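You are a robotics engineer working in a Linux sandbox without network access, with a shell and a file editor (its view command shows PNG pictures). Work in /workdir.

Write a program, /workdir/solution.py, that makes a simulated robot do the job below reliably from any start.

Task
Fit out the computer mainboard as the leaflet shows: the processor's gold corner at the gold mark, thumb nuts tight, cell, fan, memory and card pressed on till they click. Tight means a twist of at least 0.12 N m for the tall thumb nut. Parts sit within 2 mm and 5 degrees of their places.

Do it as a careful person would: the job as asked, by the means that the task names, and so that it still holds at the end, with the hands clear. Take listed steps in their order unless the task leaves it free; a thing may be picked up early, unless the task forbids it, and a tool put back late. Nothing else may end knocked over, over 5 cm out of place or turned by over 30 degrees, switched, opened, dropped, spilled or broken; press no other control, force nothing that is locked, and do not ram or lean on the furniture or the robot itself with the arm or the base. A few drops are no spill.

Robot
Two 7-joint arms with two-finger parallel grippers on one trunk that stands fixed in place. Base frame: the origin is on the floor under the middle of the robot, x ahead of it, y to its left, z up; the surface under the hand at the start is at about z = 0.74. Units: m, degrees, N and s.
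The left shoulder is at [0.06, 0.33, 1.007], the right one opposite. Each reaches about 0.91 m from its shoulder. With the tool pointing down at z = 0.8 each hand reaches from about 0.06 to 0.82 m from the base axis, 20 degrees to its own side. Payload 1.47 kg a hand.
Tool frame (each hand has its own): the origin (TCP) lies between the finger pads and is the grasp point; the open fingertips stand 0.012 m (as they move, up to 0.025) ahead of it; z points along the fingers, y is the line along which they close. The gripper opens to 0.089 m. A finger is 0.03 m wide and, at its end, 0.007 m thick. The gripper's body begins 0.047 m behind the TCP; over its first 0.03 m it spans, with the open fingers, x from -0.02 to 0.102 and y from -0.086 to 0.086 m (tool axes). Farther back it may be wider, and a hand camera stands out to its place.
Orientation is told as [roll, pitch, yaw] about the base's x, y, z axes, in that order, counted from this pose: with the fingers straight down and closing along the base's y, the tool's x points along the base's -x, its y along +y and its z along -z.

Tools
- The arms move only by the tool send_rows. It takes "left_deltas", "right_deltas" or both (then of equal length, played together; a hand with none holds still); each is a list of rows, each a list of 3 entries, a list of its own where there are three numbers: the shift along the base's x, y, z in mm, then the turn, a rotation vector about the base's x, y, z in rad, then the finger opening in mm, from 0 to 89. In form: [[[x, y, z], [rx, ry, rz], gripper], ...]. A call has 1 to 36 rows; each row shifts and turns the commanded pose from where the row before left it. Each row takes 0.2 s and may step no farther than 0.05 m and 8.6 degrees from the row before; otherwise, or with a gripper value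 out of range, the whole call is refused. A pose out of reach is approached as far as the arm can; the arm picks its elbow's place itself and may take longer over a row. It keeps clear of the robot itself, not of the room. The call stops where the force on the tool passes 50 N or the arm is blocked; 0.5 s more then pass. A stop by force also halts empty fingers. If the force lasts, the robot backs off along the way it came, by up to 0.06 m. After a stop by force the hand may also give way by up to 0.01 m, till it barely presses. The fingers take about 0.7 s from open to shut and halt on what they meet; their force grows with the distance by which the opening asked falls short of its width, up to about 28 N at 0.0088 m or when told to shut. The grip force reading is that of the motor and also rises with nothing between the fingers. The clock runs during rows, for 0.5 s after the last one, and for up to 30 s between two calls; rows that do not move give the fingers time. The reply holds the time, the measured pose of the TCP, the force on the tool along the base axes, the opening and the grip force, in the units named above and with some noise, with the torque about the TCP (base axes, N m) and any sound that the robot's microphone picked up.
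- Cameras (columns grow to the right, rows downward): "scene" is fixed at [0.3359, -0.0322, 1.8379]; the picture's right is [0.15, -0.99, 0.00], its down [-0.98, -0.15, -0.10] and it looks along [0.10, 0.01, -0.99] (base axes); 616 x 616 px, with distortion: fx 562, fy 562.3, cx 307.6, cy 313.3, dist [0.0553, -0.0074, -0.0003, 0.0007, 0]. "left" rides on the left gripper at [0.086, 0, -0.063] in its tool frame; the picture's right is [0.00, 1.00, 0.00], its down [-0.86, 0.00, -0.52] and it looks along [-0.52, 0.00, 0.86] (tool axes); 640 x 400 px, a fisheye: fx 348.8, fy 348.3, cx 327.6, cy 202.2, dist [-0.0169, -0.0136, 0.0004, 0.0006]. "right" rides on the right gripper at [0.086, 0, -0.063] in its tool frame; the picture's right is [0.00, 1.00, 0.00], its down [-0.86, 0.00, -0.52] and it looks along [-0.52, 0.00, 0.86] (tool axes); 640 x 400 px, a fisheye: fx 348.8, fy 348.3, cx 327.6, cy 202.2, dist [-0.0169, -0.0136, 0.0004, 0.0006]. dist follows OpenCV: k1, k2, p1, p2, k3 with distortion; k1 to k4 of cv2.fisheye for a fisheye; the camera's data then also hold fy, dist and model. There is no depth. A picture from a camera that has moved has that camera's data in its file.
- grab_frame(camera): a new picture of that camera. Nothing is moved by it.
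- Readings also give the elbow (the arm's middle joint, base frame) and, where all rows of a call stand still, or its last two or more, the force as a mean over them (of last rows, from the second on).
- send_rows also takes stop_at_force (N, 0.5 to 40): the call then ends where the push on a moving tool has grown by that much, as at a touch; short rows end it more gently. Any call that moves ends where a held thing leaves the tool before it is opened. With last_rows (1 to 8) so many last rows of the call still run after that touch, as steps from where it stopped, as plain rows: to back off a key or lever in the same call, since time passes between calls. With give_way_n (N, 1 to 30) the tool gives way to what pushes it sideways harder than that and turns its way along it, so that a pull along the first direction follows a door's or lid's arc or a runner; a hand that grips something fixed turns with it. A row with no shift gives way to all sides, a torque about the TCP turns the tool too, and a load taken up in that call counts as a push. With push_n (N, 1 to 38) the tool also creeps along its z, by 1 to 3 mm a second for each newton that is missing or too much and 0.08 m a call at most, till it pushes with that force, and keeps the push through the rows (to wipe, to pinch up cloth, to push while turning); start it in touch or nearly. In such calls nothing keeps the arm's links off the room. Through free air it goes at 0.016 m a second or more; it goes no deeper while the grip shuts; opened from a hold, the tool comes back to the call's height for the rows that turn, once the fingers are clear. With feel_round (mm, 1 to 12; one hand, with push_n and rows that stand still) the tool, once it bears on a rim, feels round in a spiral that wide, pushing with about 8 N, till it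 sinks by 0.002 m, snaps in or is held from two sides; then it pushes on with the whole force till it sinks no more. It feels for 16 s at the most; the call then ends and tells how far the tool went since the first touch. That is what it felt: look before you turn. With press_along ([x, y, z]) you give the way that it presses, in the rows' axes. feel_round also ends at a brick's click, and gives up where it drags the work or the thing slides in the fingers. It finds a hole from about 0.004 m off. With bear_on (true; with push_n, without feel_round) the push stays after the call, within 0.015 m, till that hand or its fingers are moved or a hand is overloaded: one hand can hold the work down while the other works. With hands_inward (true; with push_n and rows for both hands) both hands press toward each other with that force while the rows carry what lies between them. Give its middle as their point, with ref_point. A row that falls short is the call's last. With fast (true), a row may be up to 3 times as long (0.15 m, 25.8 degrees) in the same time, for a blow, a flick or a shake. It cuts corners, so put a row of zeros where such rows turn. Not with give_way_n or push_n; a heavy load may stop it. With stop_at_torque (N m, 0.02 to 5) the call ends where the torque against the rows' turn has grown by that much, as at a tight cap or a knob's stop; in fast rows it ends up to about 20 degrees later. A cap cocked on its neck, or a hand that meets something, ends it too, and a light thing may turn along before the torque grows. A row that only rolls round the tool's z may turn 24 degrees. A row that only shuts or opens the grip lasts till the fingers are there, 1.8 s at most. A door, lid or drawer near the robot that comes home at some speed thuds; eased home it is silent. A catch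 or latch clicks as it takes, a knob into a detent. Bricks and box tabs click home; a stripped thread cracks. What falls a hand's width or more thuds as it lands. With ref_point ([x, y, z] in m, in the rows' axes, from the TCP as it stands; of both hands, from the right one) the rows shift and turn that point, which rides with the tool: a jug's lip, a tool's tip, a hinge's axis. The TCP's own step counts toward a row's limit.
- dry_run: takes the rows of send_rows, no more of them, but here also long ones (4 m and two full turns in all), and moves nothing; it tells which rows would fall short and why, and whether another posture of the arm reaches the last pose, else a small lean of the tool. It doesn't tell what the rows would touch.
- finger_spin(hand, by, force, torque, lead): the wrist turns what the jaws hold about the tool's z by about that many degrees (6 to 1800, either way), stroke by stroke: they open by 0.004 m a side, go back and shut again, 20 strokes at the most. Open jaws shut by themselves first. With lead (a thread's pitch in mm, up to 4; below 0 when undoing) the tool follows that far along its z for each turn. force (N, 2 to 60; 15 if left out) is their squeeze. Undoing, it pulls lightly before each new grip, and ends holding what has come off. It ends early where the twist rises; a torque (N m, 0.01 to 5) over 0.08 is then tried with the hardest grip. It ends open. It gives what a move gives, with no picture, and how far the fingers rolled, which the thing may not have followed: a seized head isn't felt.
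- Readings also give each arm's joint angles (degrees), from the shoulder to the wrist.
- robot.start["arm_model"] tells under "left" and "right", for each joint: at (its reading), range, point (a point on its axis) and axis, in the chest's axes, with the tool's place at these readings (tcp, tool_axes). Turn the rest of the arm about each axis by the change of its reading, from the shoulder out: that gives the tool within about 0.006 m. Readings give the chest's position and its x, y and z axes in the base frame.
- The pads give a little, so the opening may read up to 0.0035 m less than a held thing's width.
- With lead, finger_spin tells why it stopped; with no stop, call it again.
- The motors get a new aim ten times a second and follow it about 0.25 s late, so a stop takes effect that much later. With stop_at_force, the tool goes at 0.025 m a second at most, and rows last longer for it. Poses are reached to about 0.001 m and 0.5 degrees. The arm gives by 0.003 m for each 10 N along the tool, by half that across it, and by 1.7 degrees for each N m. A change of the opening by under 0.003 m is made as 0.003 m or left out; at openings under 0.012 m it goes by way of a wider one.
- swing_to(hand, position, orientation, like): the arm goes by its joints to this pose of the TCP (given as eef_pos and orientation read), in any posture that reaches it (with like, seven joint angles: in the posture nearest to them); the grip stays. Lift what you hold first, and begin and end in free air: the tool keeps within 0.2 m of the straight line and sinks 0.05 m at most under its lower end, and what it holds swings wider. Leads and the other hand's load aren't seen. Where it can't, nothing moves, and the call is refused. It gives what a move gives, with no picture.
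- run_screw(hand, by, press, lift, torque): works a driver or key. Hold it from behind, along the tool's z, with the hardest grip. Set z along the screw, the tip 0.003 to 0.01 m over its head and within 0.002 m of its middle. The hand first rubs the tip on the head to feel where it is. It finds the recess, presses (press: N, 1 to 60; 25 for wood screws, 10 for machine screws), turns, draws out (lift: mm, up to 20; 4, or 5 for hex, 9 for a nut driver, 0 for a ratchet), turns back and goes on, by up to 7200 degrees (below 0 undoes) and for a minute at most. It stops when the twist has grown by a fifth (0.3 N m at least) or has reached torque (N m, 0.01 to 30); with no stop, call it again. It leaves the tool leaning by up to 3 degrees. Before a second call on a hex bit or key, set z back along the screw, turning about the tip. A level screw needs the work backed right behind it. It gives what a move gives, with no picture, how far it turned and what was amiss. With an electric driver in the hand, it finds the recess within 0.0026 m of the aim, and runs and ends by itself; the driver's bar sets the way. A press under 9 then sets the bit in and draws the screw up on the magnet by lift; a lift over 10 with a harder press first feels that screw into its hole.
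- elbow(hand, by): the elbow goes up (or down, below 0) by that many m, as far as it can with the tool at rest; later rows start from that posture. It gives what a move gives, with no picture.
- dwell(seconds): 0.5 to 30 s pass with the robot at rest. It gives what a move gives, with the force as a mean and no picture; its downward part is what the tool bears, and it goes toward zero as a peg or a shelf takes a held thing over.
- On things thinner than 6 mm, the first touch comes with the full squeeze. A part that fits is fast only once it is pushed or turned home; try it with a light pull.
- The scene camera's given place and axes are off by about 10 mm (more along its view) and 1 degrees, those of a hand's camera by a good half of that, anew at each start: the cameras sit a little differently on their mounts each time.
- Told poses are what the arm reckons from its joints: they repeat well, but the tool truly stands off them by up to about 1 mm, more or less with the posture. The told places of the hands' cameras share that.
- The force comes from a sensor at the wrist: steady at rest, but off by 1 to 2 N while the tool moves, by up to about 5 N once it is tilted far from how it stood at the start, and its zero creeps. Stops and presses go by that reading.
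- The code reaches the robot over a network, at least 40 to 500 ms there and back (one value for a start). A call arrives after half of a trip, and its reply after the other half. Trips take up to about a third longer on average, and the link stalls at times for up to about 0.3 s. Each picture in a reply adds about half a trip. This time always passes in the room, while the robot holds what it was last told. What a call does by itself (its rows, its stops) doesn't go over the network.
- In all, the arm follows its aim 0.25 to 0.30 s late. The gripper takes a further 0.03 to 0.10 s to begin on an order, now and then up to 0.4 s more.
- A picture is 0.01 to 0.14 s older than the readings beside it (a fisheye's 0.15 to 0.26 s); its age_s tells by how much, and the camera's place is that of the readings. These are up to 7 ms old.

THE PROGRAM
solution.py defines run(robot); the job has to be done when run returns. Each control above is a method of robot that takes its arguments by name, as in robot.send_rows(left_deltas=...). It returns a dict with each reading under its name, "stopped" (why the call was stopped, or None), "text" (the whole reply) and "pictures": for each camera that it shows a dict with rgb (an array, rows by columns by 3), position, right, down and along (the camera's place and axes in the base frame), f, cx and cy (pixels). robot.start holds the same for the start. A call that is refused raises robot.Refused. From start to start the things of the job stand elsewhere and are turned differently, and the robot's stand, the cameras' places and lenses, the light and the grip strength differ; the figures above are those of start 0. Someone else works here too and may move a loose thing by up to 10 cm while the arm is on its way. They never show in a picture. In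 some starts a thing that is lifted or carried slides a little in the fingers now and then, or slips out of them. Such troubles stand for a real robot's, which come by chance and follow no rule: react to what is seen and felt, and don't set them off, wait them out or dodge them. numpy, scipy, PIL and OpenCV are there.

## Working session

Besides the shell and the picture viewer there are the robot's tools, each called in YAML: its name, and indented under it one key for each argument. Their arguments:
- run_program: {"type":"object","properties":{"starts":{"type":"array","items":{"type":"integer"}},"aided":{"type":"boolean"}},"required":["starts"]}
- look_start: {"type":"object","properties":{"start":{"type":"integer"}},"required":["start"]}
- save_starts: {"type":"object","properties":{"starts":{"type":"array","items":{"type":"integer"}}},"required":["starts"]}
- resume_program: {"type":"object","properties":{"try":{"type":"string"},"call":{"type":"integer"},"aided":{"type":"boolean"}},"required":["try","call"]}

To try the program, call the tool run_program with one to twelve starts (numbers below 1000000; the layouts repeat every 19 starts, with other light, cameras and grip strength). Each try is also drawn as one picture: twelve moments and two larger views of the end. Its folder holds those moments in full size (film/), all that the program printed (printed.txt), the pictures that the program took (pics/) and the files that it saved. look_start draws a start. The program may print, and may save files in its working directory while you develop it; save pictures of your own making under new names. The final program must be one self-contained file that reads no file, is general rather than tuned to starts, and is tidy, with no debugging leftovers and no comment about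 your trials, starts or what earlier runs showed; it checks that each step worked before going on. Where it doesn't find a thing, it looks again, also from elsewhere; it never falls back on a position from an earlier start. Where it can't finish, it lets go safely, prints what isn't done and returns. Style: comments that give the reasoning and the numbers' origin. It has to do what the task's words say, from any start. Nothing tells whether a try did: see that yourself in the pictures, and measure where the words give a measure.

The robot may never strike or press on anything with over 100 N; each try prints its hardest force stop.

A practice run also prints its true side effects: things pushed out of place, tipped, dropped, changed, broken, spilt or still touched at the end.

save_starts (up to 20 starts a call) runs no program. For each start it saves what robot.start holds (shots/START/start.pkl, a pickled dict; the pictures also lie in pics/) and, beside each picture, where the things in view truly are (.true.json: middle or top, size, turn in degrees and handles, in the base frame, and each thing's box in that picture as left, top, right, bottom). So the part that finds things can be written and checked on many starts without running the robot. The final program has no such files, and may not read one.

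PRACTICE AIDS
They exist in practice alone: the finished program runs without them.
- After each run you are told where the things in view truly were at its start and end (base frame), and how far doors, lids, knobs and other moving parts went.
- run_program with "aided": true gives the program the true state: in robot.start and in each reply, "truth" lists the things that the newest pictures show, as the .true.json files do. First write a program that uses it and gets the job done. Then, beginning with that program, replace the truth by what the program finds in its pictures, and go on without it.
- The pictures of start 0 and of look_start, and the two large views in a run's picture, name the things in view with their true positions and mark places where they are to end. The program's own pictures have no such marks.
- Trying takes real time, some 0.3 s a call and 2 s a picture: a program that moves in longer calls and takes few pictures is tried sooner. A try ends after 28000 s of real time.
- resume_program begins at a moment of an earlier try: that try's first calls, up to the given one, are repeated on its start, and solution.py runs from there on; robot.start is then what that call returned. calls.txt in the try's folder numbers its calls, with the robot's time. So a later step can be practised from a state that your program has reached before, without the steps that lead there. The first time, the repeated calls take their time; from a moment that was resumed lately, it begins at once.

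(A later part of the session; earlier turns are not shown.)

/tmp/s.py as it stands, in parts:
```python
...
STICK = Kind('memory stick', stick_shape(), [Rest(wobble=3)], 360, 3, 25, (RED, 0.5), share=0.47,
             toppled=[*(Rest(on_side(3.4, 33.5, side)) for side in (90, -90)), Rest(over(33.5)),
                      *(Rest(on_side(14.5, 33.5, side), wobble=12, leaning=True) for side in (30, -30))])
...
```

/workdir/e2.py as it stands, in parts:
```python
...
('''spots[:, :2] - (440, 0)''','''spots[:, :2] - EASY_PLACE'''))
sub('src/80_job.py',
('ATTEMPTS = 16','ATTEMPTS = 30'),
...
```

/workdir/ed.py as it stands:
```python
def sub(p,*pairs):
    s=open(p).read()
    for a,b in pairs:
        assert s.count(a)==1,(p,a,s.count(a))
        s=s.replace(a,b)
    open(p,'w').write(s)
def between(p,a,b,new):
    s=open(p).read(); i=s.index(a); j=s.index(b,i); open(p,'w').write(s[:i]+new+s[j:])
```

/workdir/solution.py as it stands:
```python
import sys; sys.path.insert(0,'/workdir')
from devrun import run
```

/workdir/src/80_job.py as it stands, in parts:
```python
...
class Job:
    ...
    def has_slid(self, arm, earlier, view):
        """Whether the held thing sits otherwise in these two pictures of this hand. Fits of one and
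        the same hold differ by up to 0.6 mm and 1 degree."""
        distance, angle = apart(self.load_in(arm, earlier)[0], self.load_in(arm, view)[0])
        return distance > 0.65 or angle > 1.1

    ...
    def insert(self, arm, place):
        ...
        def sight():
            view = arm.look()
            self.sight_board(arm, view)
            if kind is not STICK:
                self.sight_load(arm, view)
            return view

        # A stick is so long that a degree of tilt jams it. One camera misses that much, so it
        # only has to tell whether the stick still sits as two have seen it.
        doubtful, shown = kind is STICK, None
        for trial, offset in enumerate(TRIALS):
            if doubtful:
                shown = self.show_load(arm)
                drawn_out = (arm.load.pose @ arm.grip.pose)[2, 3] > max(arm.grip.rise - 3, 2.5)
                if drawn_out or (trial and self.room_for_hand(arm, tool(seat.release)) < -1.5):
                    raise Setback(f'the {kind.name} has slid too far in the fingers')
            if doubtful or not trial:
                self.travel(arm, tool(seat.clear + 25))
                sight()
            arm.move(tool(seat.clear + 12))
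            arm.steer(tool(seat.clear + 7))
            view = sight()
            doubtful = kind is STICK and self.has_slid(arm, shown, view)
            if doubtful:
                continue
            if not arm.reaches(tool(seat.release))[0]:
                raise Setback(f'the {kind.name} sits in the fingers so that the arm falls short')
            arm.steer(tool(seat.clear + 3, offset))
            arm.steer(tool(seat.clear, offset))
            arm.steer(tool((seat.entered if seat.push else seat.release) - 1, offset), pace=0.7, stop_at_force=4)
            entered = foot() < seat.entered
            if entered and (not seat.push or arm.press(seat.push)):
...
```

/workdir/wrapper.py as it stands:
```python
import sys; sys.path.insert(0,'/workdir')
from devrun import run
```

```bash
cd /workdir && cp sol_038.py solution.py && python3 - <<'E'
from ed import sub
sub('src/80_job.py',
("""        # only has to tell whether the stick still sits as two have seen it.
        doubtful, shown = kind is STICK, None
""","""        # only has to tell whether the stick still sits as two have seen it. The ground behind it
        # can bias that, so it also counts if it sits as it last did here.
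        doubtful, shown, view = kind is STICK, None, None
"""),
("""            view = sight()
            doubtful = kind is STICK and self.has_slid(arm, shown, view)
""","""            last, view = view, sight()
            doubtful = kind is STICK and all(self.has_slid(arm, earlier, view) for earlier in (shown, last) if earlier)
"""))
E
python3 build.py /tmp/s.py; cat lg; grep -n -B14 -A10 "setback the fingers" runs/040_start274/log.txt | cut -c1-220
```

```text
unused: []
longest line 120 lines 2307 over 120: 0
#!/bin/bash
# lg run[_startN] [from] [to]
r=${1%%_*}; s=${1#*_}; [ "$s" = "$1" ] && s='*'
f=$(ls -d /workdir/runs/$(printf %03d $r)_start$s | head -1)/log.txt
grep -v '^#[0-9]* pic' $f | sed -e 's/send_ //; s/ rows / /; s/, /,/g; s/([0-9.]*s)$//; s/ t=[0-9]*//; s/stop_at_force/F/; s/ 0deg//; s/  */ /g; s/\[ /[/g; s/ \]/]/g' | sed -e "${NOQ:-s/ q \[[^]]*\]//}" | grep -E "${G:-.}" | cut -c1-${W:-220} | sed -n "${2:-1},${3:-\$}p"
442-@ pick_up
443-#316 t=507 L swing   -> [625.5, 341.7, 841.8] [-0.4, 2.1, 72.6] F [-0.1, -0.2, -0.1] T [0.03, -0.03, -0.03] o20.0 0.2 q [-3, 26, 1, 103, 2, 51, -111]  (3.4s)
444-#317 t=508 L send_ 3 rows [ 0.  0. -0.] 0deg g25.8  -> [626.9, 341.6, 842.2] [-0.4, 2.1, 72.6] F [-0.1, -0.2, 0.0] T [0.01, -0.03, -0.04] o26.0 0.0 q [-3, 26, 1, 103, 2, 51, -111]  (0.6s)
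445-#318 pic left
446-#319 t=510 L send_ 5 rows [ 42.5 -16.1 -24.7] 0deg g25.8  -> [668.4, 325.8, 817.5] [-0.4, 2.1, 72.7] F [0.0, -0.1, -0.3] T [-0.01, 0.0, -0.03] o26.0 0.0 q [-2, 36, 2, 92, 2, 53, -108]  (0.8s)
447-#320 pic left
448-@ examine thumb nut [664.7 314.8 750.9] yaw 78.5 tilt 84.4 share 0.67 ev 58 rest 0 TRUE-mid [ 0.4 -0.4 -1.1] tilt 82 yaw -175.0 moved [-1.5  0.1  1.8] 1s
449-#321 t=512 L send_ 3 rows [-0.9 -0.  -8. ] 2deg g25.8  -> [667.4, 325.4, 809.8] [-0.6, 2.6, 74.5] F [0.0, -0.2, 0.1] T [0.02, -0.01, -0.03] o26.0 0.0 q [-2, 37, 2, 92, 2, 51, -107]  (1.1s)
450-#322 t=515 L send_ 12 rows [  0.1   0.4 -27.3] 0deg g25.8 {'stop_at_force': 5} -> [667.7, 325.8, 783.0] [-0.3, 2.4, 74.8] F [0.0, -0.2, 0.0] T [0.02, 0.0, -0.03] o26.0 0.0 q [-2, 39, 2, 92, 2, 49, -107]  (1.3s)
451-#323 t=518 L send_ 19 rows [ -0.2  -0.  -10. ] 0deg g25.8 {'stop_at_force': 3} -> [667.7, 325.9, 778.9] [-0.2, 2.5, 74.7] F [0.0, -0.2, 0.0] T [0.01, -0.03, -0.03] o26.0 0.0 q [-2, 40, 2, 92, 2, 48, -107] ['stopped i
452-#324 t=519 L send_ 3 rows [0.  0.  0.5] 0deg g25.8  -> [667.9, 325.9, 780.1] [-0.3, 2.4, 74.8] F [0.0, -0.1, -0.2] T [0.0, -0.01, -0.03] o26.0 0.0 q [-2, 40, 2, 92, 2, 48, -107]  (0.8s)
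453-@ release 
454-#325 t=520 L send_ 3 rows [0 0 0] 0deg g25.8  -> [667.9, 325.9, 780.1] [-0.3, 2.4, 74.8] F [0.1, -0.2, -0.4] T [0.01, 0.0, -0.03] o26.0 0.0 q [-2, 40, 2, 92, 2, 48, -107]  (0.6s)
455-#326 t=521 L send_ 4 rows [-0.2 -0.1 40.1] 0deg g25.8  -> [667.1, 325.7, 819.7] [-0.5, 2.4, 74.8] F [0.1, -0.1, -0.3] T [0.0, 0.02, -0.02] o26.0 0.1 q [-2, 36, 2, 92, 2, 52, -107]  (0.8s)
456:@ setback the fingers did not get hold of the thumb nut
457-@ PRINT the fingers did not get hold of the thumb nut; trying again
458-@ seek thumb nut [670.6 336.4 753.1]
459-#327 t=524 L swing   -> [608.9, 386.8, 880.9] [0.1, 30.9, 180.0] F [0.0, -0.1, -0.1] T [0.01, 0.0, -0.02] o26.0 0.0 q [-3, 9, -1, 134, 22, 6, -26]  (1.2s)
460-#328 t=525 L send_ 3 rows [ 0.  0. -0.] 0deg g20.0  -> [608.8, 386.1, 880.9] [0.1, 31.0, 180.0] F [-0.1, -0.2, -0.2] T [0.02, -0.02, -0.01] o20.0 0.0 q [-3, 9, -1, 135, 22, 6, -25]  (0.7s)
461-#329 pic left
462-#330 t=527 L swing   -> [609.4, 286.1, 881.2] [0.1, 31.0, 180.0] F [0.0, -0.7, -0.4] T [0.06, -0.02, 0.02] o20.0 0.0 q [3, 9, 0, 135, -16, 5, 19]  (0.9s)
463-#331 t=528 L send_ 3 rows [ 0. -0. -0.] 0deg g20.0  -> [609.3, 286.2, 881.4] [0.1, 31.0, 180.0] F [0.0, 0.0, -0.2] T [-0.01, -0.01, -0.03] o20.0 0.1 q [3, 9, 0, 135, -16, 5, 18]  (0.5s)
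464-#332 pic left
465-@ note True thumb nut [665.1 315.8 748.7] yaw 76.3 tilt 83.5 share 0.64 ev 48 rest 2 TRUE-mid [-0.6 -1.4  0.7] tilt 82 yaw -176.0
466-@ PLAN thumb nut [635.5 305.2 748.7] left g12(O w10 c0.0) > g0(F w18 c0.0)  cost 5.9 to [19.5 -5.5 18.7] 4s 18:47:48
```

```bash
cd /workdir && grep -n -B14 -A10 "setback the fingers" runs/040_start268/log.txt | cut -c1-220; cat src/40_arm.py
```

```text
306-#222 t=381 L swing   -> [487.3, 292.5, 840.7] [0.1, 15.9, 119.5] F [0.0, 0.1, 0.5] T [0.02, 0.04, 0.01] o18.4 0.0 q [2, 0, -1, 142, 26, 32, -82]  (1.5s)
307-#223 t=383 L send_ 3 rows [-0. -0.  0.] 0deg g24.0  -> [487.9, 292.1, 840.8] [0.1, 16.0, 119.5] F [0.2, 0.1, 0.6] T [0.01, 0.06, 0.01] o23.7 0.1 q [2, 0, -1, 142, 27, 32, -82]  (0.7s)
308-#224 pic left
309-#225 t=385 L send_ 5 rows [ 48.7   5.5 -22.3] 0deg g24.0  -> [536.1, 298.5, 818.3] [0.1, 16.0, 119.5] F [0.1, 0.2, 0.6] T [0.0, 0.05, 0.01] o23.7 0.1 q [1, 11, -1, 133, 28, 31, -84]  (0.8s)
310-#226 pic left
311-@ examine spacer [537.2 297.1 740.1] yaw -0.4 tilt 0.0 share 0.89 ev 62 rest 0 TRUE-mid [-0.2 -0.1 -0.1] tilt 0 yaw 118.0 moved [ 0.3 -0.4 -0.3] 0s
312-#227 t=386 L send_ 3 rows [  0.8  -0.9 -10.2] 0deg g24.0  -> [537.1, 297.7, 808.2] [0.0, 16.0, 120.0] F [0.1, 0.2, 0.5] T [0.0, 0.04, 0.01] o23.7 0.0 q [1, 13, 0, 133, 29, 30, -84]  (0.8s)
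313-#228 t=389 L send_ 12 rows [ -0.2  -0.1 -27.1] 0deg g24.0 {'stop_at_force': 5} -> [536.9, 297.2, 781.6] [0.0, 16.0, 119.5] F [0.0, 0.2, 0.7] T [0.01, 0.04, 0.01] o23.7 0.0 q [0, 17, 1, 133, 32, 26, -88]  (2.1s)
314-#229 t=394 L send_ 17 rows [ 0.   0.4 -8.5] 0deg g24.0 {'stop_at_force': 3} -> [537.2, 297.1, 772.5] [0.0, 16.0, 119.5] F [0.1, 0.0, 0.4] T [0.02, 0.04, 0.01] o23.7 0.0 q [0, 18, 2, 132, 33, 25, -89]  (1.8s)
315-#230 t=395 L send_ 3 rows [0 0 0] 0deg g2.0  -> [537.5, 297.3, 771.8] [0.0, 16.0, 119.7] F [-0.1, 0.2, 0.5] T [-0.01, 0.02, 0.02] o1.2 0.1 q [0, 18, 2, 132, 33, 25, -89]  (1.0s)
316-@ hold False 1.2 of 12.0 
317-@ release 
318-#231 t=397 L send_ 3 rows [0 0 0] 0deg g24.0  -> [537.5, 297.2, 771.8] [0.0, 16.0, 119.7] F [0.1, 0.2, 0.6] T [0.0, 0.05, 0.01] o23.9 0.0 q [0, 18, 2, 132, 33, 25, -89]  (0.7s)
319-#232 t=398 L send_ 4 rows [-0.4  0.1 45.5] 0deg g24.0  -> [537.2, 297.1, 817.6] [0.0, 16.0, 119.7] F [0.1, 0.2, 0.7] T [0.0, 0.05, 0.0] o23.9 0.2 q [1, 11, 0, 133, 28, 31, -83]  (0.6s)
320:@ setback the fingers did not get hold of the spacer
321-@ PRINT the fingers did not get hold of the spacer; trying again
322-@ seek spacer [537.2 297.1 746.1]
323-#233 t=401 L swing   -> [475.5, 346.9, 881.8] [-0.1, 31.2, 180.0] F [1.0, 0.9, 0.2] T [-0.1, 0.16, -0.06] o23.9 0.1 q [2, -15, -5, 163, 3, 1, -6]  (1.3s)
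324-#234 t=402 L send_ 3 rows [ 0.  0. -0.] 0deg g20.0  -> [475.6, 346.9, 881.7] [-0.1, 31.1, 180.0] F [1.1, 1.2, 0.2] T [-0.14, 0.18, -0.08] o20.0 0.0 q [2, -15, -5, 163, 3, 1, -6]  (0.7s)
325-#235 pic left
326-#236 t=404 L swing   -> [476.1, 247.2, 881.1] [0.0, 30.9, -180.0] F [0.8, 1.1, 0.3] T [-0.13, 0.16, -0.07] o20.0 0.1 q [21, -12, -16, 156, -52, 7, 55]  (1.5s)
327-#237 t=406 L send_ 3 rows [0. 0. 0.] 0deg g20.0  -> [476.0, 247.2, 881.1] [0.1, 30.9, -180.0] F [0.7, 1.2, 0.4] T [-0.14, 0.14, -0.08] o20.0 0.0 q [21, -12, -16, 157, -52, 7, 55]  (0.7s)
328-#238 pic left
329-@ note True spacer [516.9 371.4 740.2] yaw -0.3 tilt 0.0 share 0.93 ev 68 rest 1 TRUE-mid [ 0.1 -0.4 -0.2] tilt 0 yaw 115.0
330-@ PLAN spacer [496.3  40.2 745.9] left g8(F w12 c2.7)   cost 5.6 to [19.5 69.5  4. ] 0s 18:46:00


# ---------------------------------------------------------------------------
# The arms
# ---------------------------------------------------------------------------

FINGERS_DOWN = np.diag([-1.0, 1.0, -1.0, 1.0])
# The stated place of a hand camera; its axes are the picture's right, down and along.
STATED_MOUNT = shift(86.3, 0, -63) @ turn(y=-31.15) @ turn(z=90)
WIDE_OPEN = 88.0
HOVER = 45.0  # from this high over a grip, the camera sees the part past the fingertips
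RIGHTMOST_ELBOW = -390.0  # the wall on the right stands as near as 0.49 m, and the elbow is thick


def hand(yaw, lean=0.0):
    """Tool axes with the fingers down and the camera towards this bearing. A lean turns the
    tool about the line along which it closes, and raises the camera's side."""
    return turn(z=yaw + 180) @ FINGERS_DOWN @ turn(y=lean)


# Out of the other arm's way, and higher than anything on the table.
PARKING = {'left': shift(330, 380, 980) @ hand(0), 'right': shift(330, -320, 980) @ hand(0)}


class Chain:
    """An arm's kinematics, for many postures at once."""

    def __init__(self, start, name):
        model = start['arm_model'][name]
        chest = shift(*np.multiply(start['chest position'], 1000))
        chest[:3, :3] = np.transpose(start['chest axes'])
        self.zero, self.range = np.array(model['at']), np.array(model['range'])
        self.points = apply(chest, np.multiply(model['point'], 1000))
        self.axes = unit(model['axis'] @ chest[:3, :3].T)
        tool = shift(*np.multiply(model['tcp'], 1000))
        tool[:3, :3] = Rotation.from_matrix(np.transpose(model['tool_axes'])).as_matrix()
        self.tool = chest @ tool
        self.shoulder = self.points[1]

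    def forward(self, joints):
        """The tool's poses, and the joints' points and axes."""
        turns = np.radians(joints - self.zero)[..., None] * self.axes
        turns = Rotation.from_rotvec(turns.reshape(-1, 3)).as_matrix().reshape(-1, 7, 3, 3)
        links = np.tile(np.eye(4), (len(joints), 7, 1, 1))
        links[..., :3, :3] = turns
        links[..., :3, 3] = self.points - np.einsum('njab,jb->nja', turns, self.points)
        for j in range(1, 7):
            links[:, j] = links[:, j - 1] @ links[:, j]
        points = np.einsum('njab,jb->nja', links[..., :3, :3], self.points) + links[..., :3, 3]
        return links[:, 6] @ self.tool, points, np.einsum('njab,jb->nja', links[..., :3, :3], self.axes)

    def solve(self, poses):
        """Joint angles for these poses, with the elbow up, where it is clear of the room. NaN
        where a pose is out of reach."""
        poses = np.asarray(poses).reshape(-1, 4, 4)
        out = poses[:, :3, 3] - 250 * poses[:, :3, 2] - self.shoulder
        bearing = np.degrees(np.arctan2(out[:, 1], out[:, 0]))
        # With the wrist high and near, the elbow is behind the shoulder, and turning the arm inward
        # would swing it out against the wall. So there the upper arm's roll does the turning.
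        folded = np.clip((400 - norm(out - 300 * UP, axis=1)) / 50, 0, 1)
        joints = np.tile([0.0, 20, 0, 90, 0, 70, 0], (len(poses), 1))
        joints[:, 2] = folded * (bearing - 10 * np.sign(self.shoulder[1]))
        joints[:, 0] = bearing - joints[:, 2]
        moving = [0, 1, 3, 4, 5]
        for _ in range(25):
            # The last joint only rolls the tool, so first the TCP and the tool's z are met.
            tools, points, axes = self.forward(joints)
            miss = np.c_[poses[:, :3, 3] - tools[:, :3, 3], 300 * (poses[:, :3, 2] - tools[:, :3, 2])]
            if np.abs(miss).max() < 0.05:
                break
            slopes = np.concatenate([np.cross(axes, tools[:, None, :3, 3] - points),
                                     300 * np.cross(axes, tools[:, None, :3, 2])], -1)[:, moving]
            damped = slopes @ slopes.transpose(0, 2, 1) + 100 * np.eye(5)
            change = np.linalg.solve(damped, slopes @ miss[..., None])[..., 0]
            joints[:, moving] += np.degrees(change / np.maximum(1, np.abs(change).max(1, keepdims=True) / 0.4))
        x, wanted = tools[:, :3, 0], poses[:, :3, 0]
        joints[:, 6] = np.degrees(np.arctan2(np.sum(np.cross(x, wanted) * axes[:, 6], 1), np.sum(x * wanted, 1)))
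        inside = ((joints > self.range[:, 0] + 4) & (joints < self.range[:, 1] - 4)).all(1)
        inside &= points[:, 3, 1] > RIGHTMOST_ELBOW
        joints[~inside | (norm(miss, axis=1) > 0.5)] = np.nan
        return joints


class Camera:
    def __init__(self):
        self.mount = STATED_MOUNT
        self.balance = np.ones(3, np.float32)


class Setback(Exception):
    """A step has gone wrong, but may be tried anew."""


class Slipped(Setback):
    def __init__(self, thing):
        super().__init__(f'the {thing.kind.name} has slipped out of the fingers')
        self.thing = thing


class Arm:
    """One arm with its hand camera, its latest readings and what it holds."""

    def __init__(self, robot, name):
        self.robot, self.name, self.partner = robot, name, None
        self.chain, self.camera = Chain(robot.start, name), Camera()
        self.parking = PARKING[name]
        self.too_high = 0.0  # by so much its heights read too high
        self.load = self.grip = None  # the held thing, in the tool's frame, and how it is held
        self.clicks = 0
        self.take_readings(robot.start)
        self.aim = self.pose  # the commanded pose, from which the rows count
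        self.jaws = min(self.opening, WIDE_OPEN)  # the commanded opening

    def take_readings(self, reply):
        def reading(key):
            return np.array(reply[f'{self.name}_{key}'], float)

        self.pose = shift(*1000 * reading('eef_pos') - self.too_high * UP)
        self.pose[:3, :3] = Rotation.from_euler('xyz', reading('orientation'), degrees=True).as_matrix()
        self.pose = self.pose @ FINGERS_DOWN
        self.opening, self.joints, self.force = 1000 * reading('opening'), reading('joint angles'), reading('ft_force')

    def read(self, reply, pushed=False):
        """Takes in the reply to a move of this arm, and tells why it was stopped, if it was."""
        for arm in self, self.partner:
            arm.take_readings(reply)
        self.clicks += bool(re.search('heard:.*(snap|click)', reply['text']))
        # A stop or a push moves the commanded pose, too.
        if reply['stopped'] or pushed:
            self.aim = self.pose
        for arm in self, self.partner:
            told = arm is self and 'left the tool' in str(reply['stopped'])
            if arm.load and (arm.opening < arm.grip.least - 1 or told):
                thing, arm.load = arm.held, None
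                raise Slipped(thing)
        return reply['stopped']

    def count_heights_from(self, too_high):
        self.too_high += too_high
        self.pose, self.aim = shift(z=-too_high) @ self.pose, shift(z=-too_high) @ self.aim

    @property
    def held(self):
        return Thing(self.load.kind, self.pose @ self.load.pose)

    @property
    def solids(self):
        return solids(self.pose, gripper(self.opening))

    def solids_at(self, tools):
        """The hand and its load at these poses."""
        if not self.load:
            return solids(tools, gripper(max(self.jaws, self.opening), min(self.jaws, self.opening)))
        return np.concatenate([solids(tools, gripper(self.opening)),
                               solids(tools @ self.load.pose, self.load.kind.shape.boxes)], -3)

    def look(self):
        picture = self.robot.grab_frame(camera=self.name)['pictures'][self.name]
        # The camera's axes are told to more digits than the tool's angles.
        axes = np.transpose([picture[key] for key in ('right', 'down', 'along')])
        tool = self.pose.copy()
        tool[:3, :3] = Rotation.from_matrix(axes).as_matrix() @ STATED_MOUNT[:3, :3].T
        return View(picture, tool, self.opening, self.camera)

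    def reaches(self, poses):
        return np.isfinite(self.chain.solve(poses)[:, 0])

    def raised(self, pose, z):
        """This pose at least so high, and drawn in or out as far as the arm's reach then demands."""
        inward = unit((self.chain.shoulder - place_of(pose)) * [1, 1, 0])
        rise = max(0, z - pose[2, 3]) * UP
        poses = [shift(*(by * inward + rise)) @ pose for by in (0, 10, 25, 50, 90, -30, -70, -120)]
        return poses[self.reaches(poses).argmax()]

    def rows(self, start, end, pace=40.0):
        """The rows of a straight move, with this many mm in each."""
        travel, rotation = place_of(end) - place_of(start), turn_between(start, end)
        count = int(np.ceil(max(norm(travel) / pace, np.degrees(norm(rotation)) / 8, 1e-3)))
        return [[(travel / count).tolist(), (rotation / count).tolist(), self.jaws]] * count

    def still(self, count=1):
        return [[[0, 0, 0], [0, 0, 0], self.jaws]] * count

    def send(self, rows, **options):
        """Plays the rows, and tells whether one of the stops in the options has ended them."""
        for first in range(0, len(rows), 36):
            for travel, rotation, _ in rows[first:first + 36]:
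                place = place_of(self.aim)
                self.aim = shift(*place + travel) @ turn(*np.degrees(rotation)) @ shift(*-place) @ self.aim
            reply = self.robot.send_rows(**{f'{self.name}_deltas': rows[first:first + 36]}, **options)
            if self.read(reply, 'push_n' in options):
                if not options:
                    raise Setback(f'the {self.name} arm was {reply["stopped"]}')
                return True
        return False

    def move(self, *way, pace=40.0, **options):
        """Goes through these poses."""
        rows = [row for a, b in zip((self.aim, *way), way) for row in self.rows(a, b, pace)]
        return self.send(rows + self.still(2), **options)

    def steer(self, pose, pace=40.0, **options):
        """Goes on to this pose from the measured one. Friction leaves the arm about 0.6 mm behind
        its aim, so this is more exact than move, as long as the arm keeps its direction."""
        return self.send(self.rows(self.pose, pose, pace) + self.still(2), **options)

    def orbit(self, centre, angle, rise, pace, **options):
        """Turns about the vertical through the centre, by at most this many degrees in each row."""
        about, count = shift(*place_of(centre)), int(np.ceil(max(abs(angle) / pace, 1e-3)))
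        way = [about @ shift(z=rise * part) @ turn(z=angle * part) @ inv(about) @ self.aim
               for part in np.linspace(0, 1, count + 1)]
        rows = [[(place_of(b) - place_of(a)).tolist(), [0, 0, np.radians(angle / count)], self.jaws]
                for a, b in zip(way, way[1:])]
        return self.send(rows + self.still(), **options)

    def swing(self, joints):
        """Goes by its joints to this posture, and tells whether the robot found a way there."""
        pose = self.chain.forward(joints[None])[0][0]
        position = (place_of(pose) + self.too_high * UP) / 1000
        angles = Rotation.from_matrix((pose @ FINGERS_DOWN)[:3, :3]).as_euler('xyz', degrees=True)
        try:
            reply = self.robot.swing_to(hand=self.name, position=position.tolist(), orientation=angles.tolist(),
                                        like=joints.tolist())
        except self.robot.Refused:
            return False
        self.aim = pose
        if self.read(reply):
            raise Setback(f'the {self.name} arm was {reply["stopped"]}')
        return True

    def set_jaws(self, opening):
        self.jaws = float(np.clip(opening, 0, WIDE_OPEN))
        self.read(self.robot.send_rows(**{f'{self.name}_deltas': self.still(3)}))

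    def take_hold(self, thing, grip):
        """Shuts the jaws on the thing, and tells whether they found its width."""
        self.set_jaws(grip.shut)
        if not grip.least < self.opening < grip.most:
            return False
        # The jaws centre the thing and square it up; a shift and a turn in their own plane remain.
        miss = inv(self.pose) @ thing.pose @ grip.pose
        miss = shift(miss[0, 3], 0, miss[2, 3]) @ turn(y=np.degrees(np.arctan2(miss[0, 2], miss[2, 2])))
        self.load, self.grip = Thing(thing.kind, miss @ inv(grip.pose)), grip
        return True

    def release(self, opening):
        self.load = None
        self.set_jaws(opening)

    def leave(self, opening):
        """Lets go of a part that has been set down, and rises clear of it."""
        self.release(opening)
        # Fingertips that stand on the processor's rim would catch its edges and draw it up.
        if self.grip.play < 6:
            self.move(shift(z=3) @ self.pose, pace=1.5)
            self.set_jaws(self.grip.width + 16)
        self.move(shift(z=10) @ self.pose, pace=3)
        self.move(shift(z=HOVER - 10) @ self.aim)

    def press(self, limit):
        """Pushes down till something clicks, or with this force, and tells whether it did."""
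        clicks, unloaded, start = self.clicks, self.force, self.pose
        outward = unit((place_of(self.pose) - self.chain.shoulder) * [1, 1, 0])
        for _ in range(25):
            force = self.force - unloaded
            # A part clicks a millimetre or two before it is home, so it is pushed on firmly.
            if force[2] > (16 if self.clicks > clicks else limit):
                break
            # The joints give so that a push downward also pushes outward and tilts the tool, which
            # would jam the part. So the aim gives way to the side force, a fifth of each step goes
            # inward, and the tilt is taken back.
            down = 3.0 if force[2] > 3 else 1.5
            travel = 0.2 * force * [1, 1, 0] - down * (UP + 0.2 * outward * (force[2] > 2))
            rotation = 0.5 * turn_between(self.pose, start) * [1, 1, 0]
            self.send([[(travel / 2).tolist(), (rotation / 2).tolist(), self.jaws]] * 2 + self.still())
        self.move(self.pose, pace=4)
        return self.clicks > clicks
```

```bash
cd /workdir && cp -r src src_041 && cp wrapper.py solution.py && echo '{"p":0,"skip":1}' > inject.json
```

```text
(no output)
```

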